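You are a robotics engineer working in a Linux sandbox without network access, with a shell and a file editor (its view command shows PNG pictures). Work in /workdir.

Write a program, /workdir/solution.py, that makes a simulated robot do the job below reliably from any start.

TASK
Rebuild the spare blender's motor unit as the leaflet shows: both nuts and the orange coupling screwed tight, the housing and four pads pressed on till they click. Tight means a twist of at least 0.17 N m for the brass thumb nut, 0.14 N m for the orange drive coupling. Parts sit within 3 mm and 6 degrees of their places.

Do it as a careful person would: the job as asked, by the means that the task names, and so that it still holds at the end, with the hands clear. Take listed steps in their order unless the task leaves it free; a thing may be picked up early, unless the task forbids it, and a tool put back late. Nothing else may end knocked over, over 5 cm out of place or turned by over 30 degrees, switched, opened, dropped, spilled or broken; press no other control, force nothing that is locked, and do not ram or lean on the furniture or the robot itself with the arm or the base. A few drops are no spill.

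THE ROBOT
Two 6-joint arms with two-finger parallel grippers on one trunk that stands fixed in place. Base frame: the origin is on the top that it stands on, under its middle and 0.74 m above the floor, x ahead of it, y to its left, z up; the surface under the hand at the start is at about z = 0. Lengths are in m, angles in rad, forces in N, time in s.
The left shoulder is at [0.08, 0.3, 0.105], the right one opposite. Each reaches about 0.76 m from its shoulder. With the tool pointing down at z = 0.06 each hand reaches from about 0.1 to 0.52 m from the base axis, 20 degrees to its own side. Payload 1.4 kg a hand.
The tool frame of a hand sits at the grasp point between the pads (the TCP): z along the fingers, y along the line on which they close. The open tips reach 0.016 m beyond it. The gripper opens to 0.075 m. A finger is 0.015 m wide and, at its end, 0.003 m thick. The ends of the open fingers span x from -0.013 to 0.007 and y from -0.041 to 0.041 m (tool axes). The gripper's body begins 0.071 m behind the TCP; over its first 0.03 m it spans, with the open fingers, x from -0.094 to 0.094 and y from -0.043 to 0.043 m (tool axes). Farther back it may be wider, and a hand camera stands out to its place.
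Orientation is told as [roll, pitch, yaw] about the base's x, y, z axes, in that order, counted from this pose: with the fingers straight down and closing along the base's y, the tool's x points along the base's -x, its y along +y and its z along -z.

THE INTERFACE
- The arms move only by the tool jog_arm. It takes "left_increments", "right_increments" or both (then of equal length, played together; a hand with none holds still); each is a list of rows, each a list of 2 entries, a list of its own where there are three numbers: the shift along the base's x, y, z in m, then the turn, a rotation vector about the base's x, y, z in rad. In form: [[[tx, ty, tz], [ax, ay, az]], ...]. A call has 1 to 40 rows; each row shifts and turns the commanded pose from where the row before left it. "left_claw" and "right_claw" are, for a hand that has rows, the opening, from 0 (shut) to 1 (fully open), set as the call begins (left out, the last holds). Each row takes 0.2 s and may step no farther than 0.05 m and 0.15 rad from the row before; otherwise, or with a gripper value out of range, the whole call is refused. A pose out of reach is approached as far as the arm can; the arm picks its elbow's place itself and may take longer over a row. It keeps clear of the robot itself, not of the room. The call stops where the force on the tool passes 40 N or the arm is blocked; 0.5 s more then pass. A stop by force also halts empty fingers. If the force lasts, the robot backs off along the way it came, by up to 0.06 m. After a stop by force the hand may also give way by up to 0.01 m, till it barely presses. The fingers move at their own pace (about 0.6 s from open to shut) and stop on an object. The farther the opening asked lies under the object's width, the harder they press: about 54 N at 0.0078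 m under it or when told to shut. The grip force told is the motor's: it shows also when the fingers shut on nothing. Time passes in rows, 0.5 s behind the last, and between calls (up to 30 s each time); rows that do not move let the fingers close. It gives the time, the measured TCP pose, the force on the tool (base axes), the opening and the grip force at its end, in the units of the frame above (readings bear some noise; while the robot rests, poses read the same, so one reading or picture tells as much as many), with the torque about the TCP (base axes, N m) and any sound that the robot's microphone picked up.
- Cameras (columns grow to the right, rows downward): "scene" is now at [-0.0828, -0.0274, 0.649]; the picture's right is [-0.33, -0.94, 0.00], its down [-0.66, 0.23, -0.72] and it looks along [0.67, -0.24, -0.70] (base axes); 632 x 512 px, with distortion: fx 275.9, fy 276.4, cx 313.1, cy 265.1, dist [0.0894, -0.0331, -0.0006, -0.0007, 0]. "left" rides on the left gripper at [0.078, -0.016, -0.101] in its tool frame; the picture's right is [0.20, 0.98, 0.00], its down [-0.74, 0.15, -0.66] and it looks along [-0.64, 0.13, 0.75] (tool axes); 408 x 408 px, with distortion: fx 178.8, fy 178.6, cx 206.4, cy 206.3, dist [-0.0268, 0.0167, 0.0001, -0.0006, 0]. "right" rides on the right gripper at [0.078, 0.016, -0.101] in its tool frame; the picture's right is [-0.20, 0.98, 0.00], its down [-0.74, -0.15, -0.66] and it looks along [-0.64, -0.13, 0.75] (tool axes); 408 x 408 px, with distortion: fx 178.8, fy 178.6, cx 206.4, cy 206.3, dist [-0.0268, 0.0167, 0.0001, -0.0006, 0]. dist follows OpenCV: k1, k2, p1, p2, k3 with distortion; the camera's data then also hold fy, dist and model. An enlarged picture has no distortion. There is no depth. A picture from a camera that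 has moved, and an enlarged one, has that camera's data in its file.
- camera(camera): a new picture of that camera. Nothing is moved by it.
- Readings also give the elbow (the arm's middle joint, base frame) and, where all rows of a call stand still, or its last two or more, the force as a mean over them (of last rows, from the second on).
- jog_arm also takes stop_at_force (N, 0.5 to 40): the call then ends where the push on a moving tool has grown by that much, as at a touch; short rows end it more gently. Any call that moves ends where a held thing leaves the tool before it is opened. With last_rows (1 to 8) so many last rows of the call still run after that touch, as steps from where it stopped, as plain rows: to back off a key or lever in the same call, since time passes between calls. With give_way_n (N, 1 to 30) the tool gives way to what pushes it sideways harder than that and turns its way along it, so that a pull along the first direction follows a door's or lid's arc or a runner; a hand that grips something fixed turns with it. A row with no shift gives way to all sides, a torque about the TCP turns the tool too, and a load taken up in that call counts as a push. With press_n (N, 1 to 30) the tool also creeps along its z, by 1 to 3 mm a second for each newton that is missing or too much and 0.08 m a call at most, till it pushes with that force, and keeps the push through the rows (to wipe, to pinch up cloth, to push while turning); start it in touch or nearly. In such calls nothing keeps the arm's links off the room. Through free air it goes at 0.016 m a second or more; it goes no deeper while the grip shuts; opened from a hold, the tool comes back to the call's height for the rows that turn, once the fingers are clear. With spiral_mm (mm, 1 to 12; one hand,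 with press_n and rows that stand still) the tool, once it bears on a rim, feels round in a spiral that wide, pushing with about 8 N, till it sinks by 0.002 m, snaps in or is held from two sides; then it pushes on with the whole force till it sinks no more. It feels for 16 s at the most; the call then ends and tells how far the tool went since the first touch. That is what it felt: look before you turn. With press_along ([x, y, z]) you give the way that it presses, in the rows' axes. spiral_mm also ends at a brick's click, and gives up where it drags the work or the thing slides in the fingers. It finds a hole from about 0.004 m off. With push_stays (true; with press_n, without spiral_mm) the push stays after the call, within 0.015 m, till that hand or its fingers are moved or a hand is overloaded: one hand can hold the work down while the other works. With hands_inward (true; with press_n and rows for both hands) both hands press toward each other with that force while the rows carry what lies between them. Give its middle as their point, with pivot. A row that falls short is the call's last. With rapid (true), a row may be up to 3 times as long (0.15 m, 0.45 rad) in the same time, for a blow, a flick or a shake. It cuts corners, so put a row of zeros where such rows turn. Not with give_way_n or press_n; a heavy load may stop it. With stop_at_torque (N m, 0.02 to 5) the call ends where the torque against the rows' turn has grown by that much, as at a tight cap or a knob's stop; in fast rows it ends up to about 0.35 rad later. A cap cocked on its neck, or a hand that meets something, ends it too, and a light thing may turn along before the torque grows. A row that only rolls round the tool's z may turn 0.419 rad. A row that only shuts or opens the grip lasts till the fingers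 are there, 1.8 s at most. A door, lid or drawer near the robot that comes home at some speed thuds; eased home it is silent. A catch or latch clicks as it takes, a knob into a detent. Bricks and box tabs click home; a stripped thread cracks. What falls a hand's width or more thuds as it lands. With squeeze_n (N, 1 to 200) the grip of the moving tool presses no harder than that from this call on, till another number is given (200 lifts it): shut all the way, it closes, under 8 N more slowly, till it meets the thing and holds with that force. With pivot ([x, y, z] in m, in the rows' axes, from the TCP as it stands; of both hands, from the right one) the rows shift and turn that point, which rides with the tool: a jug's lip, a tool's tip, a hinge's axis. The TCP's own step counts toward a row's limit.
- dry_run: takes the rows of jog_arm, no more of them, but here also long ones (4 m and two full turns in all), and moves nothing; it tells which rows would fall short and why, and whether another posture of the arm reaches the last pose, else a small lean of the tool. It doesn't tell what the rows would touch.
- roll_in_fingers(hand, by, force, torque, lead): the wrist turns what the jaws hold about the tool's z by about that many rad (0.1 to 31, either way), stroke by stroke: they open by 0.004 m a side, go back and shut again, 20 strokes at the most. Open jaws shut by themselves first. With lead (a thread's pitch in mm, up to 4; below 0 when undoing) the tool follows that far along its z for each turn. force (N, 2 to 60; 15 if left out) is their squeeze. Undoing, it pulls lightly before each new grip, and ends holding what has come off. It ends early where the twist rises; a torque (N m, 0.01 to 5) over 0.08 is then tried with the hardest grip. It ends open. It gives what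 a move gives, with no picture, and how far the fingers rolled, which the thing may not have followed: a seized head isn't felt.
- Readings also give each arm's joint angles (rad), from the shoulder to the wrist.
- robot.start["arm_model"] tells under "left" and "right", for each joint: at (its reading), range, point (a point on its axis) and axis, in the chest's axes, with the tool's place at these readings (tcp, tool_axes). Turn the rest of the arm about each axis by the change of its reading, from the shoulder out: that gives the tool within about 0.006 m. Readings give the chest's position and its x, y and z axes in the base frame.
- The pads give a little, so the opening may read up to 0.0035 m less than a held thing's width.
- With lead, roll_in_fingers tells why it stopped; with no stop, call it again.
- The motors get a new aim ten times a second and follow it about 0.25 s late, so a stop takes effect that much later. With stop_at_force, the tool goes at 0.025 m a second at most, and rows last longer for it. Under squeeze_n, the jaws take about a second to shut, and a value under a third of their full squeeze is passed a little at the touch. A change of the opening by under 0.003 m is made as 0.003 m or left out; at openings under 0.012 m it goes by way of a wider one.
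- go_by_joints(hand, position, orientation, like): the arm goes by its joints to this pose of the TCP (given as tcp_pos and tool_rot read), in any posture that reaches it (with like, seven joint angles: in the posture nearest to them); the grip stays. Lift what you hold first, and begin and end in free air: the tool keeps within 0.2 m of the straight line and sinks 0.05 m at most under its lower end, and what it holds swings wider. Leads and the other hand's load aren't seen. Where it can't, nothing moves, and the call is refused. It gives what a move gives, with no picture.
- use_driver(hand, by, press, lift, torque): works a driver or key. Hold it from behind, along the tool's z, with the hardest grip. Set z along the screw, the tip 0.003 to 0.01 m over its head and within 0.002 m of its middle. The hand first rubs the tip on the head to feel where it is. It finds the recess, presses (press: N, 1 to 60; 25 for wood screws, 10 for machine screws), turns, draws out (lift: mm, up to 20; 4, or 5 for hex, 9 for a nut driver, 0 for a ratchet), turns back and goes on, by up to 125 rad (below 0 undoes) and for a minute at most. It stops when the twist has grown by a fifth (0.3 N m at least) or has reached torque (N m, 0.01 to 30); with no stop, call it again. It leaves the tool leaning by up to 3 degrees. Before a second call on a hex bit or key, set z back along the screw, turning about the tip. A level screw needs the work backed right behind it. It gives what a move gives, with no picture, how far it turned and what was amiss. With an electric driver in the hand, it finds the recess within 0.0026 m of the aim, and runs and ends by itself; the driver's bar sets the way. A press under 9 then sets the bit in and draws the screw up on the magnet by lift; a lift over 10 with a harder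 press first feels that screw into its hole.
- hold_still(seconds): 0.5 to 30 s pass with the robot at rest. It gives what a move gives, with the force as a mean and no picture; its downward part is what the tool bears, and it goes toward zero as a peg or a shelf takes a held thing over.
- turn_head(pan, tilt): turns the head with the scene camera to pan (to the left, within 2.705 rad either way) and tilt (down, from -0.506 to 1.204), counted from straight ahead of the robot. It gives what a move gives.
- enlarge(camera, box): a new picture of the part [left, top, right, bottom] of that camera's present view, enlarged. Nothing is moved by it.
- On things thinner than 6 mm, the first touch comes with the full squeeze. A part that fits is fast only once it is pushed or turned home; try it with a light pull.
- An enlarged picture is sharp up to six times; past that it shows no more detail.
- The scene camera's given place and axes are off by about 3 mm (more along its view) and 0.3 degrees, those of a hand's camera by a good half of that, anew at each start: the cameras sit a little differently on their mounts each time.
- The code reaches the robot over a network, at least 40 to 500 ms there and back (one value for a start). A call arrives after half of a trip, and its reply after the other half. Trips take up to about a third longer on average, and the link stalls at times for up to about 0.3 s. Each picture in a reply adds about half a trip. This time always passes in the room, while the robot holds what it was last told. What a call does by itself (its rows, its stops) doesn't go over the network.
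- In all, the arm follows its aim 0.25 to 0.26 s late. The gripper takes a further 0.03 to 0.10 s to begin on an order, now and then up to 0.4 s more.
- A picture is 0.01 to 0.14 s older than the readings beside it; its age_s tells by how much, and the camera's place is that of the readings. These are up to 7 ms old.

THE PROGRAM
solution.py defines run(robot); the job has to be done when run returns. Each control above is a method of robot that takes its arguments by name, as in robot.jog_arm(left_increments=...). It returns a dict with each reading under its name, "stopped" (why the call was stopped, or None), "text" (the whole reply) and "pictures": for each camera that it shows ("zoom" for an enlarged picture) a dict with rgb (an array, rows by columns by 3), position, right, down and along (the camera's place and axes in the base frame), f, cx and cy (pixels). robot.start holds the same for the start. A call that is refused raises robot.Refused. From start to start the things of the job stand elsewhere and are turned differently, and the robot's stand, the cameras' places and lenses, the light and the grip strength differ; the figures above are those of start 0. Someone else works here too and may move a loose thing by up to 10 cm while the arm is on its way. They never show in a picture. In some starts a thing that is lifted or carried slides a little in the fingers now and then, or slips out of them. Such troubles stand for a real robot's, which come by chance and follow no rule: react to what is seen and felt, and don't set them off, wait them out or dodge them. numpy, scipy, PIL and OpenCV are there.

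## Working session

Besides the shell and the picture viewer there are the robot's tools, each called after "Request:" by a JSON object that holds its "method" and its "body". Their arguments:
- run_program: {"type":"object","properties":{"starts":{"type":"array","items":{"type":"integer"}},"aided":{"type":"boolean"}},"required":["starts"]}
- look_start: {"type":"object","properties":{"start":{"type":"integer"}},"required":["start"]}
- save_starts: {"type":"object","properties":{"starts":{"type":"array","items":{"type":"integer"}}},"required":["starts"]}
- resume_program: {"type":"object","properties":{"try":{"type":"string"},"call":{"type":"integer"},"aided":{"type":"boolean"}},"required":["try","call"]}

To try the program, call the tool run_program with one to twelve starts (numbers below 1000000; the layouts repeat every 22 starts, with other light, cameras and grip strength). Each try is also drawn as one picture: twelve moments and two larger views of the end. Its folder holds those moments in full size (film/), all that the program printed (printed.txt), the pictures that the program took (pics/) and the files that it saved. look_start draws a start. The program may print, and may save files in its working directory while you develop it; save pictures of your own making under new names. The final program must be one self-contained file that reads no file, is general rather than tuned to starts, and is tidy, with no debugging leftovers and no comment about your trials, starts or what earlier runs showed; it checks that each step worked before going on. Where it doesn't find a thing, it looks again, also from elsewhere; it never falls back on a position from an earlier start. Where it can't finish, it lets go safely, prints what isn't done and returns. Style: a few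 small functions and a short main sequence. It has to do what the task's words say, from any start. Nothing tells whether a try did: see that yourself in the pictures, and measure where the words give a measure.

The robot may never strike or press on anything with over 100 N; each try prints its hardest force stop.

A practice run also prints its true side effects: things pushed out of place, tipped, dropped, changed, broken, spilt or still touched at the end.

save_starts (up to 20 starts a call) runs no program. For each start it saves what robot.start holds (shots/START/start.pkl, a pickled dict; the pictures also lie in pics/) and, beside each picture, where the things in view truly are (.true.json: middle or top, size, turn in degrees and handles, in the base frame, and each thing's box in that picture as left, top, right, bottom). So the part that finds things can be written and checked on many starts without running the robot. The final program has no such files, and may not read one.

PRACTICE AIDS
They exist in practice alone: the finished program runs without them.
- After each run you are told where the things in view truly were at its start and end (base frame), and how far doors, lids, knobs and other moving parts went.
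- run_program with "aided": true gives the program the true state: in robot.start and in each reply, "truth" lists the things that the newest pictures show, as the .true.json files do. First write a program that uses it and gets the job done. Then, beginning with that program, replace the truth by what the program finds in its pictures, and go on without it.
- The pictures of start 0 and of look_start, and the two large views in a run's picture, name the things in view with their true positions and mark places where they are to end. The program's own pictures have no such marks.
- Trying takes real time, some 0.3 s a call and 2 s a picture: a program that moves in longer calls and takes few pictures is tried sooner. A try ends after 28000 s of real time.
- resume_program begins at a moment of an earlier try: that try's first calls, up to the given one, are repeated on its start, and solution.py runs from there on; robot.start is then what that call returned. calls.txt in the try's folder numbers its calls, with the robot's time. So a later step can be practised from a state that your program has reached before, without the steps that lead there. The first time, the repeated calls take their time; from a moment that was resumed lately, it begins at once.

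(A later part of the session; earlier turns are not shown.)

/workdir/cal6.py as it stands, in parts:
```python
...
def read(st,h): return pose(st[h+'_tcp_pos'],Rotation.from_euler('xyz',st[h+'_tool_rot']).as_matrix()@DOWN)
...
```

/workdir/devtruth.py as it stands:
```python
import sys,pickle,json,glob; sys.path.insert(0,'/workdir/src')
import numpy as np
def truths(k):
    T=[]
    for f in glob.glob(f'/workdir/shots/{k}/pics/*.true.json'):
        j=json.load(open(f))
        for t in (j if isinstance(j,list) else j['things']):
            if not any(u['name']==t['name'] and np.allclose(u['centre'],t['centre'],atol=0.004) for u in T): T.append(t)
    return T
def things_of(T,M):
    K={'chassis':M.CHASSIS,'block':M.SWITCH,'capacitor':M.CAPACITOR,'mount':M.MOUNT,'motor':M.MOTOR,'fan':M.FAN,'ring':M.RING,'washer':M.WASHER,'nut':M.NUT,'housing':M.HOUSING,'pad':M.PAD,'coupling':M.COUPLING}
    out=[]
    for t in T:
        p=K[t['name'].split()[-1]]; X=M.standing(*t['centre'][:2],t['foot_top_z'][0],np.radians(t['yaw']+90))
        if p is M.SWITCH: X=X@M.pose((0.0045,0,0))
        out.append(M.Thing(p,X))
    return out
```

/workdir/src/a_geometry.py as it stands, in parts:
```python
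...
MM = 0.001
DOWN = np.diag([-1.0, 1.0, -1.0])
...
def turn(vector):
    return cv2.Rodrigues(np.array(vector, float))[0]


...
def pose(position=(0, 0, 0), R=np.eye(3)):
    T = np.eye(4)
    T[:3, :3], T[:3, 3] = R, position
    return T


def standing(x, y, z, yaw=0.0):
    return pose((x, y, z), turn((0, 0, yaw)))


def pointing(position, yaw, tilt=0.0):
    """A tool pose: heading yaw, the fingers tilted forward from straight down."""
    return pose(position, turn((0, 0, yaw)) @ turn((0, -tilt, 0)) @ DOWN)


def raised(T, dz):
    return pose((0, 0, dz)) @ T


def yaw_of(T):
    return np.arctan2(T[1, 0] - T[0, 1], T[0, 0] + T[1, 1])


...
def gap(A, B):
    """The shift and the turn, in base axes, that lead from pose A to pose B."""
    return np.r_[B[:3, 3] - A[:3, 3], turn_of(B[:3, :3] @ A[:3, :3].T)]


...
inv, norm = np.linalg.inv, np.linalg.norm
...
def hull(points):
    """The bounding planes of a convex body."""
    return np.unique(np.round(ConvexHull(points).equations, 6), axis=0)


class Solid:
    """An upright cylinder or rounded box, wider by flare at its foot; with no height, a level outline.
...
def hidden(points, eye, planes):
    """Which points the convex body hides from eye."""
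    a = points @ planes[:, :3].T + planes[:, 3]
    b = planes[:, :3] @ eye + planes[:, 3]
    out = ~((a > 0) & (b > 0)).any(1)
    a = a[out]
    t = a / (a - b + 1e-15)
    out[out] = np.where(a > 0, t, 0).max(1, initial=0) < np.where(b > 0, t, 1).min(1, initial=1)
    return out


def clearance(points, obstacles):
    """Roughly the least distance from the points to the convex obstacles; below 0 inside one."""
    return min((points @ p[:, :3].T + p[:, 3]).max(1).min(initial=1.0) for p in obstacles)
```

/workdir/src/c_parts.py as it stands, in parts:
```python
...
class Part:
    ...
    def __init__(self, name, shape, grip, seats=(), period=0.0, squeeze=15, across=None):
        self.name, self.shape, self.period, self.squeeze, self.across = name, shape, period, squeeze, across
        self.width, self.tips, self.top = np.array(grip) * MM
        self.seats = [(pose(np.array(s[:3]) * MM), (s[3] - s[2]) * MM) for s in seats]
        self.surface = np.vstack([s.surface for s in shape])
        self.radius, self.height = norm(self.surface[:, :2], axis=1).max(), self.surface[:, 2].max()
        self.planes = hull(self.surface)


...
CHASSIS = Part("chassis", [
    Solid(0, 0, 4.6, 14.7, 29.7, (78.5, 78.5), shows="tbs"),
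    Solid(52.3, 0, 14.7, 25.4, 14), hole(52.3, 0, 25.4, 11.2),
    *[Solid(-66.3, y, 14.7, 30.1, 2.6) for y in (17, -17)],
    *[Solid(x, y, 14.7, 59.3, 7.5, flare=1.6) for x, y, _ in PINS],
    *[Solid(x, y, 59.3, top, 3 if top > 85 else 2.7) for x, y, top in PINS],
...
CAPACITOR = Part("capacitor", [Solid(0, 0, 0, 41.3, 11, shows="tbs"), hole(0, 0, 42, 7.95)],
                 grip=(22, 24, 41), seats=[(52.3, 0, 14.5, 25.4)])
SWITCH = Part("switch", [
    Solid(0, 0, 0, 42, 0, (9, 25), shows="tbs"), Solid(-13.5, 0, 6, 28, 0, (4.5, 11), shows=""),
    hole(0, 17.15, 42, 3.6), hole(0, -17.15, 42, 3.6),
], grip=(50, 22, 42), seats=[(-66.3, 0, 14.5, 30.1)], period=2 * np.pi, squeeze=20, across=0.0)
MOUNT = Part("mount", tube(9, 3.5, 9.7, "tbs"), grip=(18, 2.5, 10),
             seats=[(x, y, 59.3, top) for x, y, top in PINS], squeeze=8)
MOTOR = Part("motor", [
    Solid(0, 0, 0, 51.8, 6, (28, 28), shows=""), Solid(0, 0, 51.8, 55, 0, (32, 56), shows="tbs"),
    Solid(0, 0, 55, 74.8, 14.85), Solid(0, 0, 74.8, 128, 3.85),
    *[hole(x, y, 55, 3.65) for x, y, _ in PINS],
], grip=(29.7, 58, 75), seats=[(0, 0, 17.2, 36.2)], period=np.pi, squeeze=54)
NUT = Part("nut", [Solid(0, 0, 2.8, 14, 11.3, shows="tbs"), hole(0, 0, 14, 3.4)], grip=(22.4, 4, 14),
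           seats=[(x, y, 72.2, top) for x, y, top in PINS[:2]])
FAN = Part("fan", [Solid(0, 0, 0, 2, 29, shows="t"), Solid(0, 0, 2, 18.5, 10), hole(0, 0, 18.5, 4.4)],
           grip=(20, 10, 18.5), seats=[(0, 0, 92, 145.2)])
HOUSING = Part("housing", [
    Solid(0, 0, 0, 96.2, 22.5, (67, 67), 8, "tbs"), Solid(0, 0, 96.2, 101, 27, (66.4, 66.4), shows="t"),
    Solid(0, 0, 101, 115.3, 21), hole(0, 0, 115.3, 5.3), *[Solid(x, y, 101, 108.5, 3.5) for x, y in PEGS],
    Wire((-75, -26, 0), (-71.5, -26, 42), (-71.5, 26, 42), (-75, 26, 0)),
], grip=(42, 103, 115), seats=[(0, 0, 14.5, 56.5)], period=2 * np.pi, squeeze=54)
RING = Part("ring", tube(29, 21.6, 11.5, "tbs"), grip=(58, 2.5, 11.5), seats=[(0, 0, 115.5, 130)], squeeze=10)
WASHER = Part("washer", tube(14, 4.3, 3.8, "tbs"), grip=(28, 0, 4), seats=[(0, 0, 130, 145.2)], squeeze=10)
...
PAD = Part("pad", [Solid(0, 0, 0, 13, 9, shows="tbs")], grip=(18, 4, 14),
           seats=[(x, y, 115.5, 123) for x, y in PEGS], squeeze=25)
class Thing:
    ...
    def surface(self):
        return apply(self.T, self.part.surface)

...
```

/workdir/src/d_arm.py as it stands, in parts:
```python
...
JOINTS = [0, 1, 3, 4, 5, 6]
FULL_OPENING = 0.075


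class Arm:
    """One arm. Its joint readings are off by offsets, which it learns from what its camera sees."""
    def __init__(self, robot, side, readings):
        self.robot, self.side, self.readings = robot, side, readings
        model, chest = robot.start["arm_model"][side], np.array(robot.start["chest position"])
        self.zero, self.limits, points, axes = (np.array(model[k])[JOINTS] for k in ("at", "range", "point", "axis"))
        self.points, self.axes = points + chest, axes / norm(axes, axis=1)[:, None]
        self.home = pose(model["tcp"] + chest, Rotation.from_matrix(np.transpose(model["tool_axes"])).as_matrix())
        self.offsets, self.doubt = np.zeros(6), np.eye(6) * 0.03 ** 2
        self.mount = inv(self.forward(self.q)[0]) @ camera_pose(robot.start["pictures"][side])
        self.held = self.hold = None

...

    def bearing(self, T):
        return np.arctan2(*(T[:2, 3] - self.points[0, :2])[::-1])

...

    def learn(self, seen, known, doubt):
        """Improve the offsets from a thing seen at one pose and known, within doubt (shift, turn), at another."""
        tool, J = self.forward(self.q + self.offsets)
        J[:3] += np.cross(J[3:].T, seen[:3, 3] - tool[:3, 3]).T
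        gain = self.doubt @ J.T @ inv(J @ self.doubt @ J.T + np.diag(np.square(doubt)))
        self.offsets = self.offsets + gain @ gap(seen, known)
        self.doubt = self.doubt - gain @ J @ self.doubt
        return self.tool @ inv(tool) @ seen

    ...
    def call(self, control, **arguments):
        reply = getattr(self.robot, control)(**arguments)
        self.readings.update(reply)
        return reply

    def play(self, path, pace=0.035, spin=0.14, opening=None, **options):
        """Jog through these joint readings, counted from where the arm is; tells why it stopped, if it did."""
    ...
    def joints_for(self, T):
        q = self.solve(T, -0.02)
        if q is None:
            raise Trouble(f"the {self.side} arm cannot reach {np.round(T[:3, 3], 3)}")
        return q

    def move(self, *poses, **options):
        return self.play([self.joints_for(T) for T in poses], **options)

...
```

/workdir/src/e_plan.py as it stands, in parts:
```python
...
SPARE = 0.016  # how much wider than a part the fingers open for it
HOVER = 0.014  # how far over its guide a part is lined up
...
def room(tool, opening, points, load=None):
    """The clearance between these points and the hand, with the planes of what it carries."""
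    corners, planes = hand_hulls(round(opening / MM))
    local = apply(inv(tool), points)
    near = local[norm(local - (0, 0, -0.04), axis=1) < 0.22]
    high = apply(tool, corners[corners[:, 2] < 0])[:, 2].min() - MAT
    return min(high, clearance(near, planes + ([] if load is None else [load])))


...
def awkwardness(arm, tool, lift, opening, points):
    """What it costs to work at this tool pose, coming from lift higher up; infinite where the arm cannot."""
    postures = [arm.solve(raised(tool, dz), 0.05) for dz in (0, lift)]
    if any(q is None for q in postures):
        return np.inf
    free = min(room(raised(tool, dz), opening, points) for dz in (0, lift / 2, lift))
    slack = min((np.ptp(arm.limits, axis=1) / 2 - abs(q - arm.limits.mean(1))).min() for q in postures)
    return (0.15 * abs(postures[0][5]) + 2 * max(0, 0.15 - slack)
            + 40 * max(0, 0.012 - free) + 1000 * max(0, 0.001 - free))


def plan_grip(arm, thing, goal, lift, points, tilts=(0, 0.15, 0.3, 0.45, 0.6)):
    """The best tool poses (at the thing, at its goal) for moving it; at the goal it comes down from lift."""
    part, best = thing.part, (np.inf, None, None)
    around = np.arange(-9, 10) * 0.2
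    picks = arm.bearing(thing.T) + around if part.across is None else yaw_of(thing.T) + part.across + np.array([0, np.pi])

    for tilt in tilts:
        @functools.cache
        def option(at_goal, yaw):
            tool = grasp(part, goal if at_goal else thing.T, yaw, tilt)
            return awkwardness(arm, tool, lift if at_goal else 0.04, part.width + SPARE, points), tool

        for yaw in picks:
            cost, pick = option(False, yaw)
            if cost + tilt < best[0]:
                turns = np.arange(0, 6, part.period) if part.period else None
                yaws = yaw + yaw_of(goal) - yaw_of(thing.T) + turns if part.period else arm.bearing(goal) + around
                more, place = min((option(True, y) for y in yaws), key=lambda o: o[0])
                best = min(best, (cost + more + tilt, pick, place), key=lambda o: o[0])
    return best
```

```bash
cat /tmp/bash_jobs.1000/b7e506721727/stdout | cut -c1-400 | head -9; cd /workdir; python - <<'E'
s=open('src/d_arm.py').read()
a=s.index('        model, chest ='); b=s.index('        self.offsets, self.doubt')
s=s[:a]+'''        model = robot.start["arm_model"][side]
        self.limits = np.array(model["range"])[JOINTS]
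        self.base = np.array([*model["point"][0][:2], 0]) + robot.start["chest position"]
        mirror = np.sign(model["axis"][0][2])
        self.signs = np.array([mirror, 1, 1, 1, -mirror, -mirror])
'''+s[b:]
s=s.replace('''FULL_OPENING = 0.075
''','''REST = np.array([0, 0, 1, 1, 1, 0]) * np.pi / 2  # the joint angles at which AXES and LINKS are given
AXES = np.eye(3)[[2, 1, 1, 1, 0, 2]]
LINKS = np.array([(20, 0, 0), (0, 0, 264), (245, 0, 60), (0, 0, -74), (0, 0, 0), (-44, 0, -166.3)]) * MM
FULL_OPENING = 0.075
''')
a=s.index('    def bearing'); b=s.index('    def learn')
s=s[:a]+'''    def bearing(self, point):
        return np.arctan2(point[1] - self.base[1], point[0] - self.base[0])

    def forward(self, q):
        """The tool's pose at these joint angles, and its Jacobian."""
        R, points, axes = np.eye(3), [self.base], []
        for axis, link, angle in zip(AXES * self.signs[:, None], LINKS, q - REST):
            axes.append(R @ axis)
            R = R @ turn(axis * angle)
            points.append(points[-1] + R @ link)
        return pose(points[-1], R @ DOWN), np.c_[np.cross(axes, points[-1] - np.array(points[:-1])), axes].T

    def solve(self, T):
        """The joint readings at which the tool is truly at T, and how far they stay inside their limits."""
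        wrist = T[:3, 3] - T[:3, :3] @ DOWN @ LINKS[5]
        bearing = self.bearing(wrist)
        back = turn((0, 0, -bearing))
        R = back @ T[:3, :3] @ DOWN
        pitch, lean, roll = np.arctan2(R[0, 2], R[2, 2]), np.arcsin(-R[1, 2]), np.arctan2(R[1, 0], R[1, 1])
        x, _, z = back @ (wrist - self.base) - LINKS[0] - turn((0, pitch, 0)) @ LINKS[3]
        upper, fore = norm(LINKS[1:3], axis=1)
        cosine = (x * x + z * z - upper ** 2 - fore ** 2) / (2 * upper * fore)
        bend = np.arccos(np.clip(cosine, -1, 1))
        shoulder = np.arctan2(x, z) - np.arctan2(fore * np.sin(bend), upper + fore * np.cos(bend))
        elbow = bend - np.arctan2(LINKS[2, 0], LINKS[2, 2])
        q = REST + self.signs * (bearing, shoulder, elbow, pitch - shoulder - elbow, lean, roll) - self.offsets
        return q, min(0.9 - cosine, *(q - self.limits[:, 0]), *(self.limits[:, 1] - q))

'''+s[b:]
s=s.replace('''        q = self.solve(T, -0.02)
        if q is None:''','''        q, slack = self.solve(T)
        if slack < -0.03:''')
open('src/d_arm.py','w').write(s)
s=open('src/e_plan.py').read()
s=s.replace('''    near = local[norm(local - (0, 0, -0.04), axis=1) < 0.22]
''','''    near = local[np.einsum("ij,ij->i", local, local) < 0.2 ** 2]
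''')
s=s.replace('''    postures = [arm.solve(raised(tool, dz), 0.05) for dz in (0, lift)]
    if any(q is None for q in postures):
        return np.inf
    free = min(room(raised(tool, dz), opening, points) for dz in (0, lift / 2, lift))
    slack = min((np.ptp(arm.limits, axis=1) / 2 - abs(q - arm.limits.mean(1))).min() for q in postures)
    return (0.15 * abs(postures[0][5]) + 2 * max(0, 0.15 - slack)
''','''    (q, slack), (_, slack_above) = arm.solve(tool), arm.solve(raised(tool, lift))
    slack = min(slack, slack_above)
    if slack < 0.04:
        return np.inf
    free = min(room(raised(tool, dz), opening, points) for dz in (0, lift / 2))
    return (0.15 * abs(q[5]) + 2 * max(0, 0.15 - slack)
''')
s=s.replace('arm.bearing(thing.T)','arm.bearing(thing.T[:3, 3])').replace('arm.bearing(goal)','arm.bearing(goal[:3, 3])')
s=s.replace('''    for tilt in tilts:
        @functools.cache''','''    nearby = [points[norm(points[:, :2] - T[:2, 3], axis=1) < 0.16] for T in (thing.T, goal)]

    for tilt in tilts:
        @functools.cache''').replace('part.width + SPARE, points), tool','part.width + SPARE, nearby[at_goal]), tool')
s=s.replace('''        for yaw in picks:
            cost''','''        for yaw in picks if tilt < best[0] else ():
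            cost''')
open('src/e_plan.py','w').write(s)
s=open('src/a_geometry.py').read()
s=s.replace('''    return min((points @ p[:, :3].T + p[:, 3]).max(1).min(initial=1.0) for p in obstacles)''','''    return min((p[:, :3] @ points.T + p[:, 3:]).max(0).min(initial=1.0) for p in obstacles)''')
s=s.replace('''    a = points @ planes[:, :3].T + planes[:, 3]
    b = planes[:, :3] @ eye + planes[:, 3]
    out = ~((a > 0) & (b > 0)).any(1)
    a = a[out]
    t = a / (a - b + 1e-15)
    out[out] = np.where(a > 0, t, 0).max(1, initial=0) < np.where(b > 0, t, 1).min(1, initial=1)''','''    a, b = (planes[:, :3] @ np.atleast_2d(p).T + planes[:, 3:] for p in (points, eye))
    out = ~((a > 0) & (b > 0)).any(0)
    a = a[:, out]
    t = a / (a - b + 1e-15)
    out[out] = np.where(a > 0, t, 0).max(0) < np.where(b > 0, t, 1).min(0)''')
open('src/a_geometry.py','w').write(s)
s=open('src/c_parts.py').read()
s=s.replace("        self.planes = hull(self.surface)\n","        self.envelope = Solid(0, 0, 0, self.height / MM, self.radius / MM).planes\n")
open('src/c_parts.py','w').write(s)
E
export OMP_NUM_THREADS=1 OPENBLAS_NUM_THREADS=1; python - <<'E'
import sys,time,pickle; sys.path.insert(0,'/workdir/src')
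from e_plan import *
np.set_printoptions(linewidth=200,suppress=True,precision=4)
for k in(0,2,6):
  class R: start=pickle.load(open(f'/workdir/shots/{k}/start.pkl','rb'))
  for s in('left','right'):
    a=Arm(R,s,dict(R.start)); q=np.array(R.start[s+'_joint angles'])[JOINTS]; print(a.forward(q)[0][:3,3]-R.start[s+'_tcp_pos'],a.base,end=' ')
    q=q+np.random.randn(6)*0.2; print(abs(a.solve(a.forward(q)[0])[0]-q).max(),abs(a.forward(q)[1][:,4]-gap(a.forward(q)[0],a.forward(q+np.eye(6)[4]*1e-6)[0])/1e-6).max())
E
cat > /tmp/t.py <<'E'
import sys,time; sys.path.insert(0,'/workdir')
from devtruth import *
import e_plan as M
from e_plan import *
class R: pass
mast=Solid(-5,0,0,400,28,flare=10).surface
for P,chi in eval(sys.argv[1]):
  print(P,chi); U=standing(*P,0,chi)
  for k in (0,2,6,9):
    R.start=pickle.load(open(f'/workdir/shots/{k}/start.pkl','rb')); th=things_of(truths(k),M); A={s:Arm(R,s,dict(R.start)) for s in('left','right')}
    [t for t in th if t.part is CHASSIS][0].T=U; out=f'{k:2d} '
    for part in(CAPACITOR,SWITCH,MOUNT,MOTOR,NUT,FAN,HOUSING,RING,WASHER,PAD):
        a=A['right' if part in(HOUSING,RING,WASHER,PAD) else 'left']
        for t,(S,entry) in zip([t for t in th if t.part is part],part.seats):
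            pts=np.vstack([mast]+[o.surface() for o in th if o is not t]); lift={MOTOR:0.085,HOUSING:0.14}.get(part,entry+HOVER)
            c,pick,place=plan_grip(a,t,U@S,lift,pts); t.T=U@S
            out+=part.name[:3]+(' %.1f/%d/%d/%d '%(c,np.degrees(np.arccos(min(1,-pick[2,2]))),np.degrees(yaw_of(pick@pose(R=DOWN))),np.degrees(yaw_of(place@pose(R=DOWN)))) if pick is not None else ' XXX ')
    print(out,flush=True)
E
time timeout 300 python /tmp/t.py "[((0.15,0.06),0)]"
```

```text
(0.15, 0.06) 0
 0 cap 0.0/0/-31/-59 swi 14.1/0/2/0 mou 0.1/0/-28/-59 mou 0.1/0/-38/-76 mou 0.1/0/-46/-68 mou 0.1/0/-52/-70 mot 0.4/17/-53/-55 nut 0.4/0/-14/-37 nut 0.4/0/-23/-76 fan 0.3/8/-14/-69 hou 1.3/34/46/48 rin 0.6/8/-29/75 was 0.7/17/-42/75 pad 0.6/17/-26/71 pad 0.5/8/-38/81 
 2 cap 0.0/0/5/-59 swi 14.0/0/0/0 mou 0.1/0/25/-60 mou 0.1/0/11/-76 mou 0.1/0/-5/-68 mou 0.1/0/-21/-70 mot 0.3/8/-61/-61 nut 0.4/0/25/-37 nut 0.4/0/16/-76 fan 0.3/8/15/-69 hou 0.8/34/64/61 rin 0.6/8/11/75 was 0.7/17/-17/75 pad 0.6/17/26/71 pad 0.5/8/9/81 
 6 cap 0.0/0/15/-59 swi 14.0/0/-4/0 mou 0.1/0/41/-59 mou 0.1/0/28/-76 mou 0.1/0/8/-68 mou 0.1/0/-13/-70 mot 0.3/8/-56/-52 nut 0.4/0/35/-37 nut 0.4/0/26/-76 fan 0.3/8/21/-69 hou 0.8/34/63/65 rin 0.6/8/29/75 was 0.7/17/-7/75 pad 0.6/17/46/71 pad 0.5/8/34/81 
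 7 cap 0.0/0/-30/-59 swi 14.1/0/0/0 mou 0.1/0/-26/-59 mou 0.1/0/-37/-76 mou 0.1/0/-45/-68 mou 0.1/0/-52/-70 mot 0.4/17/-64/-64 nut 0.4/0/-13/-37 nut 0.4/0/-22/-76 fan 0.3/8/-13/-69 hou 7.5/34/49/44 rin 0.6/8/-27/75 was 0.7/17/-38/75 pad 0.6/17/-25/71 pad 0.5/8/-37/81 
 9 cap 0.0/0/-30/-59 swi 14.1/0/-1/0 mou 0.1/0/-25/-59 mou 0.1/0/-36/-76 mou 0.1/0/-45/-68 mou 0.1/0/-52/-70 mot 0.4/17/-64/-63 nut 0.4/0/-11/-37 nut 0.4/0/-21/-76 fan 0.3/8/-13/-69 hou 1.1/34/49/51 rin 0.6/8/-25/75 was 0.7/17/-40/75 pad 0.6/17/-20/71 pad 0.5/8/-35/81 
11 cap 0.0/0/5/-59 swi 14.0/0/0/0 mou 0.1/0/25/-59 mou 0.1/0/11/-76 mou 0.1/0/-5/-68 mou 0.1/0/-21/-70 mot 0.3/8/-61/-61 nut 0.4/0/25/-37 nut 0.4/0/16/-76 fan 0.3/8/15/-69 hou 0.8/34/69/65 rin 0.6/8/18/75 was 0.7/17/-10/75 pad 0.6/17/33/71 pad 0.5/8/19/81 
14 cap 0.0/0/-30/-59 swi 14.1/0/0/0 mou 0.1/0/-25/-59 mou 0.1/0/-37/-76 mou 0.1/0/-46/-68 mou 0.1/0/-52/-70 mot 0.4/17/-64/-64 nut 0.4/0/-11/-37 nut 0.4/0/-21/-76 fan 0.3/8/-12/-69 hou 1.1/34/49/51 rin 0.6/8/-25/75 was 0.7/17/-40/75 pad 0.6/17/-20/71 pad 0.5/8/-35/81 
(0.15, 0.06) 0.4
[ 0.0003 -0.0002 -0.0002] [0.0601 0.2998 0.1048] 6.661338147750939e-16 6.541967606868426e-08
[ 0.0004 -0.0002 -0.0004] [ 0.0601 -0.3002  0.1048] 5.551115123125783e-16 7.786210072524558e-08
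[0.0003 0.0002 0.0004] [0.06   0.3001 0.1052] 2.220446049250313e-16 7.95887446433663e-08
[-0.0005  0.0002  0.0001] [ 0.06   -0.2999  0.1052] 4.440892098500626e-16 7.224800617836036e-08
[-0.0005 -0.0002  0.    ] [0.0599 0.3    0.1051] 3.3306690738754696e-16 8.238533323948194e-08
[-0.0001  0.      0.0001] [ 0.0599 -0.3     0.1051] 6.661338147750939e-16 7.225537276833727e-08
(0.15, 0.06) 0
 0 cap 0.0/0/-31/-59 swi 14.1/0/2/0 mou 0.1/0/-28/-59 mou 0.1/0/-38/-76 mou 0.1/0/-46/-68 mou 0.1/0/-52/-70 mot 0.5/25/-65/-67 nut 0.4/0/-14/-37 nut 0.4/0/-23/-76 fan 0.3/8/-14/-69 hou 1.3/34/46/48 rin 0.6/8/-29/75 was 0.7/17/-42/75 pad 0.6/17/-26/71 pad 0.5/8/-38/81 
 2 cap 0.0/0/5/-59 swi 14.0/0/0/0 mou 0.1/0/25/-60 mou 0.1/0/11/-76 mou 0.1/0/-5/-68 mou 0.1/0/-21/-70 mot 0.3/8/-61/-61 nut 0.4/0/25/-37 nut 0.4/0/16/-76 fan 0.3/8/15/-69 hou 0.8/34/64/61 rin 0.6/8/11/75 was 0.7/17/-17/75 pad 0.6/17/26/71 pad 0.5/8/9/81 
 6 cap 0.0/0/15/-59 swi 14.0/0/-4/0 mou 0.1/0/41/-59 mou 0.1/0/28/-76 mou 0.1/0/8/-68 mou 0.1/0/-13/-70 mot 0.3/8/-56/-52 nut 0.4/0/35/-37 nut 0.4/0/26/-76 fan 0.3/8/21/-69 hou 0.8/34/63/65 rin 0.6/8/29/75 was 0.7/17/-7/75 pad 0.6/17/46/71 pad 0.5/8/34/81 
 9 cap 0.0/0/-30/-59 swi 14.1/0/-1/0 mou 0.1/0/-25/-59 mou 0.1/0/-36/-76 mou 0.1/0/-45/-68 mou 0.1/0/-52/-70 mot 0.5/17/-30/-29 nut 0.4/0/-11/-37 nut 0.4/0/-21/-76 fan 0.3/8/-13/-69 hou 1.1/34/49/51 rin 0.6/8/-25/75 was 0.7/17/-40/75 pad 0.6/17/-20/71 pad 0.5/8/-35/81 
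real	0m9.364s
user	0m8.729s
sys	0m0.633s
```

```bash
cd /workdir; export OMP_NUM_THREADS=1 OPENBLAS_NUM_THREADS=1; sed -i 's/grip=(50, 22, 42)\(.*\)across=0.0/grip=(18, 30, 42)\1across=np.pi \/ 2/' src/c_parts.py; sed -i 's/tilts=(0, 0.15, 0.3, 0.45, 0.6)/tilts=np.arange(0, 0.75, 0.1)/' src/e_plan.py
sed -i 's/for part in(CAPACITOR,SWITCH,MOUNT,MOTOR,NUT,FAN,HOUSING,RING,WASHER,PAD)/for part in(SWITCH,MOTOR,FAN,HOUSING,WASHER)/; s/for k in (0,2,6,9)/for k in (0,6,7,9,17)/' /tmp/t.py
time timeout 400 python /tmp/t.py "[((0.15,0.06),0),((0.15,0.06),0.35),((0.15,0.06),0.7),((0.15,0.06),1.3),((0.15,0.04),0.35),((0.15,0.04),1.57)]"
```

```text
(0.15, 0.06) 0
 0 swi 0.3/0/-88/-90 mot 0.5/22/-42/-44 fan 0.3/11/-14/-69 hou 1.3/34/46/48 was 0.7/11/-42/75 
 6 swi 0.4/0/-94/-90 mot 0.4/5/-68/-64 fan 0.3/11/21/-69 hou 0.7/28/74/76 was 0.7/11/-7/75 
 7 swi 0.3/0/-90/-90 mot 0.5/22/-41/-41 fan 0.3/11/-13/-69 hou 7.5/34/49/44 was 0.7/11/-38/75 
 9 swi 0.3/0/-91/-90 mot 0.5/17/-30/-29 fan 0.3/11/-13/-69 hou 1.1/34/49/51 was 0.7/11/-40/75 
17 swi 0.3/0/-90/-90 mot 0.4/17/-42/-42 fan 0.3/11/-12/-69 hou 1.3/34/43/48 
(0.15, 0.06) 0.35
 0 swi 0.2/0/-88/-69 mot 0.6/22/-42/-24 fan 0.3/11/-14/-69 hou 0.8/34/35/57 was 0.7/11/-42/75 
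 6 swi 0.2/0/-94/-69 mot 0.4/5/80/-75 fan 0.3/11/21/-69 hou 0.7/28/51/73 was 0.7/11/-7/75 
 7 swi 0.2/0/-90/-69 mot 0.6/22/-41/-21 fan 0.3/11/-13/-69 hou 0.9/34/49/64 was 0.7/11/-38/75 
 9 swi 0.2/0/-91/-69 mot 0.5/17/-41/-20 fan 0.3/11/-13/-69 hou 0.8/34/37/59 was 0.7/11/-40/75 
17 swi 0.1/0/-90/-69 mot 0.5/17/-42/-22 fan 0.3/11/-12/-69 hou 0.8/34/31/57 
(0.15, 0.06) 0.7
 0 swi 0.3/0/-88/-49 mot 0.6/22/-65/-27 fan 0.3/11/-14/-69 hou 0.8/34/23/65 was 0.7/11/-42/75 
 6 swi 0.3/0/-94/-49 mot 0.3/5/57/-78 fan 0.3/11/21/-69 hou 0.6/28/28/71 was 0.7/11/-7/75 
 7 swi 0.2/0/-90/-49 mot 0.6/22/-64/-24 fan 0.3/11/-13/-69 hou 0.8/28/38/73 was 0.7/11/-38/75 
 9 swi 0.2/0/-91/-49 mot 0.6/22/-76/-35 fan 0.3/11/-13/-69 hou 0.7/34/26/68 was 0.7/11/-40/75 
17 swi 0.2/0/-90/-49 mot 0.5/17/-64/-24 fan 0.3/11/-12/-69 hou 0.7/28/31/77 
(0.15, 0.06) 1.3
 0 swi 5.3/0/-88/-15 mot 0.6/22/-7/-115 fan 0.3/11/-14/-69 hou 0.7/28/0/77 was 0.7/11/-42/75 
 6 swi 0.6/0/86/164 mot 0.3/5/23/-78 fan 0.3/11/21/-69 hou 0.6/28/5/82 was 0.7/11/-7/75 
 7 swi 5.3/0/-90/-15 mot 0.6/22/-7/-113 fan 0.3/11/-13/-69 hou 0.7/28/3/73 was 0.7/11/-38/75 
 9 swi 5.2/0/-91/-15 mot 0.5/17/-19/-123 fan 0.3/11/-13/-69 hou 0.6/34/-8/68 was 0.7/11/-40/75 
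17 swi 5.2/0/-90/-15 mot 0.5/17/-7/-113 fan 0.3/11/-12/-69 hou 0.7/28/-2/77 
(0.15, 0.04) 0.35
 0 swi 0.2/0/-88/-69 mot 0.6/22/-42/-24 fan 0.3/11/-14/-70 hou 0.8/34/35/57 was 0.6/11/-42/75 
 6 swi 0.2/0/-94/-69 mot 0.4/5/80/-75 fan 0.3/11/21/-70 hou 0.6/28/51/73 was 0.6/11/-7/75 
 7 swi 0.2/0/-90/-69 mot 0.6/22/-41/-21 fan 0.3/11/-13/-70 hou 0.8/34/38/53 was 0.6/11/-38/75 
 9 swi 0.2/0/-91/-69 mot 0.5/17/-41/-20 fan 0.3/11/-13/-70 hou 0.8/34/37/59 was 0.6/11/-40/75 
17 swi 0.2/0/-90/-69 mot 0.5/17/-42/-22 fan 0.3/11/-12/-70 hou 0.8/34/31/57 
(0.15, 0.04) 1.57
 0 swi 0.4/0/-88/0 mot 0.5/22/-7/-99 fan 0.3/11/-14/-70 hou 0.6/28/-22/69 was 0.6/11/-42/75 
 6 swi 0.4/0/-94/0 mot 0.2/5/11/-74 fan 0.3/11/21/-70 hou 0.6/28/-16/75 was 0.6/11/-7/75 
 7 swi 0.3/0/-90/0 mot 0.5/22/-7/-97 fan 0.3/11/-13/-70 hou 0.6/28/-7/77 was 0.6/11/-38/75 
 9 swi 0.3/0/-91/0 mot 0.5/17/-30/-119 fan 0.3/11/-13/-70 hou 0.6/28/-19/72 was 0.6/11/-40/75 
17 swi 0.3/0/-90/0 mot 0.4/17/-7/-97 fan 0.3/11/-12/-70 hou 0.6/28/-25/69 
real	0m17.712s
user	0m17.545s
sys	0m0.156s
```

```bash
cd /workdir; cat > solution.py <<'E'
import sys,pickle; sys.path.insert(0,'/workdir/src')
from e_plan import *
np.set_printoptions(linewidth=200,suppress=True,precision=2)
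def run(robot):
    rd=dict(robot.start); L,R=Arm(robot,'left',rd),Arm(robot,'right',rd); log=[]; rng=np.random.default_rng(0)
    import os; k=int(os.getcwd().split('start')[-1])
    L.move(raised(L.tool,0.03)); 
    if k==2: a,B=L,pointing((0.15,0.09,0.095),-1.15)
    elif k==6: a,B=L,pointing((0.14,0.06,0.14),-0.6,0.35)
    else: a,B=R,pointing((0.14,0.06,0.14),1.3,0.25)
    a.play([a.q-[0,.2,0,0,0,0],a.joints_for(B)-[0,.2,0,0,0,0],a.joints_for(B)])
    def V1(T,k=1.0,pace=0.005):
        q=a.joints_for(T); above=a.joints_for(raised(T,0.012)); s=np.sign(above-q)*[0,.012,.012,.01,0,0]+[.014,0,0,0,.016,.016]
        a.play([above+k*s,above,q],pace=pace)
    def V2(T,amp=1.0,n=10):
        q=a.joints_for(T); a.play([q+np.array([.012,.024,-.024,.018,.016,.016])*amp*(-1)**j*s for j,s in enumerate(np.linspace(1,0.2,n))]+[q])
    def V3(T): a.move(T)
    def V5(T):
        q=a.joints_for(T); above=a.joints_for(raised(T,0.008)); s=np.sign(above-q)*[0,.03,.03,.02,0,0]+[.02,0,0,0,.02,.02]
        a.play([q+s,q+s,q+s/2,q+s/4,q+s/8,q])
    try:
      for name,V in(('V1',V1),('V1k2',lambda T:V1(T,2,0.012)),('V2',V2),('V2b',lambda T:V2(T,1.6,14)),('V3',V3),('V5',V5)):
        for i in range(4):
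            T=pose(rng.normal(size=3)*0.003)@B; e=[]
            for j in range(3): V(T); e.append(gap(T,a.tool))
            for j in(1,2,3): a.move(raised(a.tool,-0.002),pace=0.001) if i%2 else a.play([a.q,a.joints_for(raised(a.tool,-0.002))],pace=0.001); e.append(gap(raised(T,-0.002*j),a.tool))
            log.append((name,np.array(e)*1000,rd['time_s']))
      t=rd['time_s']; r=a.call('go_by_joints',hand=a.side,position=rd[a.side+'_tcp_pos'],orientation=rd[a.side+'_tool_rot']); print(r['time_s']-t)
      t=rd['time_s']; r=a.call('roll_in_fingers',hand=a.side,by=3.0,force=15); print(r['time_s']-t,r['text'][:600])
    finally: pickle.dump(log,open('log.pkl','wb'))
E
```

```text
(no output)
```

Request:
{"method": "run_program", "body": {"starts": [2,6,11]}}

```text
start 2: the program ran to its end; ended at 278 s after 148 calls; force stops 0; side effects: none; picture: runs/007_start2/film.png
truly, at the start (base frame, m): blender chassis middle [0.348, 0.065, 0.044], turned -75.0 degrees; speed switch block middle [0.345, 0.25, 0.029], turned -90.0 degrees; yellow capacitor middle [0.35, 0.33, 0.029], turned -90.0 degrees; red rubber mount middle [0.265, 0.4, 0.013], turned -90.0 degrees; red rubber mount middle [0.265, 0.34, 0.013], turned -90.0 degrees; red rubber mount middle [0.265, 0.28, 0.013], turned -90.0 degrees; red rubber mount middle [0.265, 0.22, 0.013], turned -90.0 degrees; blender motor middle [0.45, 0.27, 0.072], turned -90.0 degrees; blue cooling fan middle [0.455, 0.41, 0.018], turned -90.0 degrees; cream seat ring middle [0.306, -0.249, 0.014], turned -87.0 degrees; green washer middle [0.4, -0.404, 0.018], turned -87.0 degrees; brass thumb nut middle [0.35, 0.44, 0.015], turned -90.0 degrees; brass thumb nut middle [0.35, 0.385, 0.015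], turned -90.0 degrees; cream housing middle [0.437, -0.251, 0.067], turned -87.0 degrees; grey jug pad middle [0.244, -0.208, 0.016], turned -87.0 degrees; grey jug pad middle [0.247, -0.268, 0.016], turned -87.0 degrees
truly, at the end (base frame, m): blender chassis middle [0.348, 0.065, 0.044], turned -75.0 degrees; speed switch block middle [0.345, 0.25, 0.029], turned -90.0 degrees; yellow capacitor middle [0.35, 0.33, 0.029], turned -90.0 degrees; red rubber mount middle [0.265, 0.4, 0.013], turned -90.0 degrees; red rubber mount middle [0.265, 0.34, 0.013], turned -90.0 degrees; red rubber mount middle [0.265, 0.28, 0.013], turned -90.0 degrees; red rubber mount middle [0.265, 0.22, 0.013], turned -90.0 degrees; blender motor middle [0.45, 0.27, 0.072], turned -90.0 degrees; blue cooling fan middle [0.455, 0.41, 0.018], turned -90.0 degrees; cream seat ring middle [0.306, -0.249, 0.014], turned -87.0 degrees; green washer middle [0.4, -0.404, 0.018], turned -87.0 degrees; brass thumb nut middle [0.35, 0.44, 0.015], turned -90.0 degrees; brass thumb nut middle [0.35, 0.385, 0.015], turned -90.0 degrees; cream housing middle [0.437, -0.251, 0.067], turned -87.0 degrees; grey jug pad middle [0.244, -0.208, 0.016], turned -87.0 degrees; grey jug pad middle [0.247, -0.268, 0.016], turned -87.0 degrees
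1.0
6.7999999999999545 time_s: 277.9
left_tcp_pos: [0.1434, 0.0895, 0.0919]
left_tool_rot: [0.005, -0.002, -1.148]
left_ft_force: [-0.1, -0.1, -0.5]
left_mean force: [-0.14, 0.1, -0.2]
left_moment: [-0.02, -0.01, -0.02]
left_grip_width: 0.0
left_finger_force: 0.1
left_joint angles: [1.19, 0.002, 0.0, 1.955, 1.183, 1.576, 0.04]
left_elbow: [0.0681, 0.2809, 0.3691]
right_tcp_pos: [0.3972, -0.297, 0.1306]
right_tool_rot: [0.007, 0.0, -0.006]
right_ft_force: [0.2, 0.4, -1.4]
right_mean force: [0.09, -0.19, -0.21]
right_moment: [-0.01, -0.01, -0.02]
right_grip_width: 0.0749
right_finger_force: 0.0
right_joint angles: [0.

start 6: the program ran to its end; ended at 311 s after 151 calls; force stops 0; side effects: none; picture: runs/007_start6/film.png
truly, at the start (base frame, m): blender chassis middle [0.302, 0.103, 0.044], turned -101.0 degrees; speed switch block middle [0.292, 0.289, 0.029], turned -94.0 degrees; yellow capacitor middle [0.302, 0.368, 0.029], turned -94.0 degrees; red rubber mount middle [0.221, 0.444, 0.013], turned -94.0 degrees; red rubber mount middle [0.217, 0.384, 0.013], turned -94.0 degrees; red rubber mount middle [0.214, 0.324, 0.013], turned -94.0 degrees; red rubber mount middle [0.21, 0.264, 0.013], turned -94.0 degrees; blender motor middle [0.398, 0.302, 0.072], turned -94.0 degrees; blue cooling fan middle [0.412, 0.441, 0.018], turned -94.0 degrees; cream seat ring middle [0.28, -0.176, 0.014], turned -92.0 degrees; green washer middle [0.361, -0.339, 0.018], turned -92.0 degrees; brass thumb nut middle [0.309, 0.478, 0.015], turned -94.0 degrees; brass thumb nut middle [0.305, 0.423, 0.015], turned -94.0 degrees; cream housing middle [0.41, -0.19, 0.067], turned -92.0 degrees; grey jug pad middle [0.222, -0.13, 0.016], turned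 -92.0 degrees; grey jug pad middle [0.22, -0.19, 0.016], turned -92.0 degrees
truly, at the end (base frame, m): blender chassis middle [0.302, 0.103, 0.044], turned -101.0 degrees; speed switch block middle [0.292, 0.289, 0.029], turned -94.0 degrees; yellow capacitor middle [0.302, 0.368, 0.029], turned -94.0 degrees; red rubber mount middle [0.221, 0.444, 0.013], turned -94.0 degrees; red rubber mount middle [0.217, 0.384, 0.013], turned -94.0 degrees; red rubber mount middle [0.214, 0.324, 0.013], turned -94.0 degrees; red rubber mount middle [0.21, 0.264, 0.013], turned -94.0 degrees; blender motor middle [0.398, 0.302, 0.072], turned -94.0 degrees; cream seat ring middle [0.28, -0.176, 0.014], turned -92.0 degrees; green washer middle [0.361, -0.339, 0.018], turned -92.0 degrees; brass thumb nut middle [0.309, 0.478, 0.015], turned -94.0 degrees; brass thumb nut middle [0.305, 0.423, 0.015], turned -94.0 degrees; cream housing middle [0.41, -0.19, 0.067], turned -92.0 degrees; grey jug pad middle [0.222, -0.13, 0.016], turned -92.0 degrees; grey jug pad middle [0.22, -0.19, 0.016], turned -92.0 degrees; grey jug pad middle [0.218, -0.25, 0.016], turned -92.0 degrees
1.1000000000000227
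6.899999999999977 time_s: 310.4
left_tcp_pos: [0.1331, 0.0611, 0.137]
left_tool_rot: [-0.004, -0.353, -0.597]
left_ft_force: [0.0, 0.1, -0.2]
left_mean force: [-0.3, 0.16, -0.14]
left_moment: [0.0, 0.0, 0.04]
left_grip_width: 0.0
left_finger_force: 27.2
left_joint angles: [1.316, -0.208, 0.0, 1.955, 1.122, 1.798, 0.688]
left_elbow: [0.051, 0.333, 0.3629]
right_tcp_pos: [0.3981, -0.2959, 0.1293]
right_tool_rot: [0.007, -0.005, -0.003]
right_ft_force: [-0.3, -0.2, 0.1]
right_mean force: [0.03, -0.18, -0.24]
right_moment: [0.0, -0.03, -0.02]
right_grip_width: 0.0749
right_finger_force: 0.0
right_joint angles: [0.0

start 11: the program ran to its end; ended at 251 s after 148 calls; force stops 0; side effects: none; picture: runs/007_start11/film.png
truly, at the start (base frame, m): blender chassis middle [0.355, 0.068, 0.044], turned -88.0 degrees; speed switch block middle [0.345, 0.25, 0.029], turned -90.0 degrees; yellow capacitor middle [0.35, 0.33, 0.029], turned -90.0 degrees; red rubber mount middle [0.265, 0.4, 0.013], turned -90.0 degrees; red rubber mount middle [0.265, 0.34, 0.013], turned -90.0 degrees; red rubber mount middle [0.265, 0.28, 0.013], turned -90.0 degrees; red rubber mount middle [0.265, 0.22, 0.013], turned -90.0 degrees; blender motor middle [0.45, 0.27, 0.072], turned -90.0 degrees; blue cooling fan middle [0.455, 0.41, 0.018], turned -90.0 degrees; cream seat ring middle [0.311, -0.214, 0.014], turned -86.0 degrees; green washer middle [0.408, -0.367, 0.018], turned -86.0 degrees; brass thumb nut middle [0.35, 0.44, 0.015], turned -90.0 degrees; brass thumb nut middle [0.35, 0.385, 0.015], turned -90.0 degrees; cream housing middle [0.442, -0.214, 0.067], turned -86.0 degrees; grey jug pad middle [0.248, -0.174, 0.016], turned -86.0 degrees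; grey jug pad middle [0.253, -0.233, 0.016], turned -86.0 degrees
truly, at the end (base frame, m): blender chassis middle [0.355, 0.068, 0.044], turned -88.0 degrees; speed switch block middle [0.345, 0.25, 0.029], turned -90.0 degrees; yellow capacitor middle [0.35, 0.33, 0.029], turned -90.0 degrees; red rubber mount middle [0.265, 0.4, 0.013], turned -90.0 degrees; red rubber mount middle [0.265, 0.34, 0.013], turned -90.0 degrees; red rubber mount middle [0.265, 0.28, 0.013], turned -90.0 degrees; red rubber mount middle [0.265, 0.22, 0.013], turned -90.0 degrees; blender motor middle [0.45, 0.27, 0.072], turned -90.0 degrees; blue cooling fan middle [0.455, 0.41, 0.018], turned -90.0 degrees; brass thumb nut middle [0.35, 0.44, 0.015], turned -90.0 degrees; brass thumb nut middle [0.35, 0.385, 0.015], turned -90.0 degrees; cream housing middle [0.442, -0.214, 0.067], turned -86.0 degrees; grey jug pad middle [0.248, -0.174, 0.016], turned -86.0 degrees; grey jug pad middle [0.253, -0.233, 0.016], turned -86.0 degrees; grey jug pad middle [0.257, -0.293, 0.016], turned -86.0 degrees; left parts board middle [0.375, 0.325, 0.004], turned -90.0 degrees
0.799999999999983
6.599999999999994 time_s: 251.2
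left_tcp_pos: [0.3981, 0.2929, 0.146]
left_tool_rot: [-0.009, 0.007, -0.002]
left_ft_force: [-0.6, -0.1, 0.6]
left_mean force: [-0.49, -0.1, 0.19]
left_moment: [0.01, 0.01, -0.03]
left_grip_width: 0.075
left_finger_force: 0.1
left_joint angles: [0.014, 0.452, 0.0, 1.185, 1.511, 1.562, 0.012]
left_elbow: [0.1951, 0.2978, 0.343]
right_tcp_pos: [0.1337, 0.0596, 0.1369]
right_tool_rot: [-0.007, -0.255, 1.302]
right_ft_force: [-0.5, 0.3, 0.5]
right_mean force: [-0.14, 0.1, 0.25]
right_moment: [-0.04, 0.0, -0.02]
right_grip_width: 0.0
right_finger_force: 0.0
right_joint angles: [1.372,
```

```bash
cd /workdir; grep -v "^left_\|^right_\|^chest\|^head" runs/007_start2/printed.txt | tail -5; python - <<'E'
import pickle,numpy as np
np.set_printoptions(linewidth=200,suppress=True,precision=2)
L=[l for k in(2,6,11) for l in pickle.load(open(f'runs/007_start{k}/log.pkl','rb'))]
for n in dict.fromkeys(l[0] for l in L):
    E=np.array([l[1] for l in L if l[0]==n]); h=np.hypot(E[...,0],E[...,1])
    print(n,'lat rms',np.sqrt((h**2).mean(0)),'max',h.max(0),'z',np.sqrt((E[...,2]**2).mean(0)),'rot',np.sqrt((E[...,3:]**2).sum(-1).mean(0)))
for l in L[:2]+L[24:26]: print(l[0]); print(l[1])
E
```

```text
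1.0
6.7999999999999545 time_s: 277.9
V1 lat rms [98.22  1.17  1.15  0.86  0.87  0.8 ] max [340.22   1.92   2.17   1.48   1.18   1.24] z [11.14  1.48  1.59  1.41  1.21  1.09] rot [119.09   7.02   5.7    4.95   5.36   4.38]
V1k2 lat rms [1.19 0.98 1.15 1.1  1.33 1.25] max [2.2  1.55 1.6  2.21 2.69 2.9 ] z [0.77 1.41 0.74 1.33 1.17 1.09] rot [5.71 4.71 5.1  5.21 5.16 4.94]
V2 lat rms [0.98 0.93 1.07 1.07 0.86 0.86] max [1.98 1.66 2.09 1.89 1.59 1.5 ] z [3.08 0.72 0.39 1.84 2.43 2.52] rot [8.64 5.69 4.34 4.5  3.91 4.66]
V2b lat rms [1.24 1.22 0.94 0.99 1.11 1.12] max [2.08 2.2  1.94 1.79 1.64 1.81] z [3.25 0.73 0.75 2.2  2.92 3.14] rot [6.06 4.25 4.67 5.61 5.84 5.94]
V3 lat rms [3.04 1.45 1.41 1.37 1.91 2.42] max [5.77 3.39 2.67 2.67 3.62 4.12] z [3.27 1.49 1.05 1.72 3.   3.26] rot [8.66 7.24 5.87 4.37 5.2  6.79]
V5 lat rms [1.06 1.1  0.79 0.8  1.14 0.97] max [1.86 1.56 1.55 1.16 1.59 1.41] z [1.03 0.61 0.82 0.76 0.89 0.82] rot [5.97 6.26 5.19 5.87 6.01 5.92]
V1
[[  0.57  -3.32   2.02  -4.31 -13.61   0.8 ]
 [ -0.37   0.42  -0.21   3.22  -4.21   2.92]
 [  1.1   -0.13  -0.28   0.34   2.63   1.47]
 [  0.88   0.37   0.07   1.32   2.06   0.49]
 [  0.78   0.89  -1.31   4.01   3.98   1.73]
 [  1.24  -0.06   0.15   0.67   2.43   1.82]]
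V1
[[-0.77 -0.23  0.54 -1.22  1.97 -2.55]
 [-0.12  0.82 -0.61 -2.32  3.12 -1.99]
 [ 1.15 -1.49  0.06 -2.34 -0.91  3.67]
 [ 0.75 -0.71 -0.33 -0.08  0.2   3.53]
 [ 0.51 -0.08 -0.11  1.19  0.68  3.6 ]
 [ 0.34  0.18 -1.1   0.44  0.37  4.59]]
V1
[[ 27.45 339.11  37.94 110.65 103.94 382.56]
 [ -0.12   1.92  -0.78  10.52 -10.33   6.4 ]
 [  0.14  -0.41  -1.38  -2.91   2.96  -1.09]
 [ -0.24   0.46  -1.93   0.54   4.22  -1.29]
 [  0.27   0.28  -1.2   -0.72   4.46  -0.4 ]
 [  0.33   0.23  -1.8   -0.66   4.38  -0.25]]
V1
[[-0.54  0.32  0.92  2.96 -1.32  2.2 ]
 [-0.14 -0.61 -0.19 -2.37  3.09 -3.85]
 [ 0.51  0.46 -1.79  1.72 -1.44  1.43]
 [ 0.28  0.56 -1.96  2.69 -0.78  0.88]
 [ 0.1   0.68 -2.06  3.8  -1.18 -0.03]
 [-0.36  0.17 -2.18  3.09 -0.8  -0.2 ]]
```

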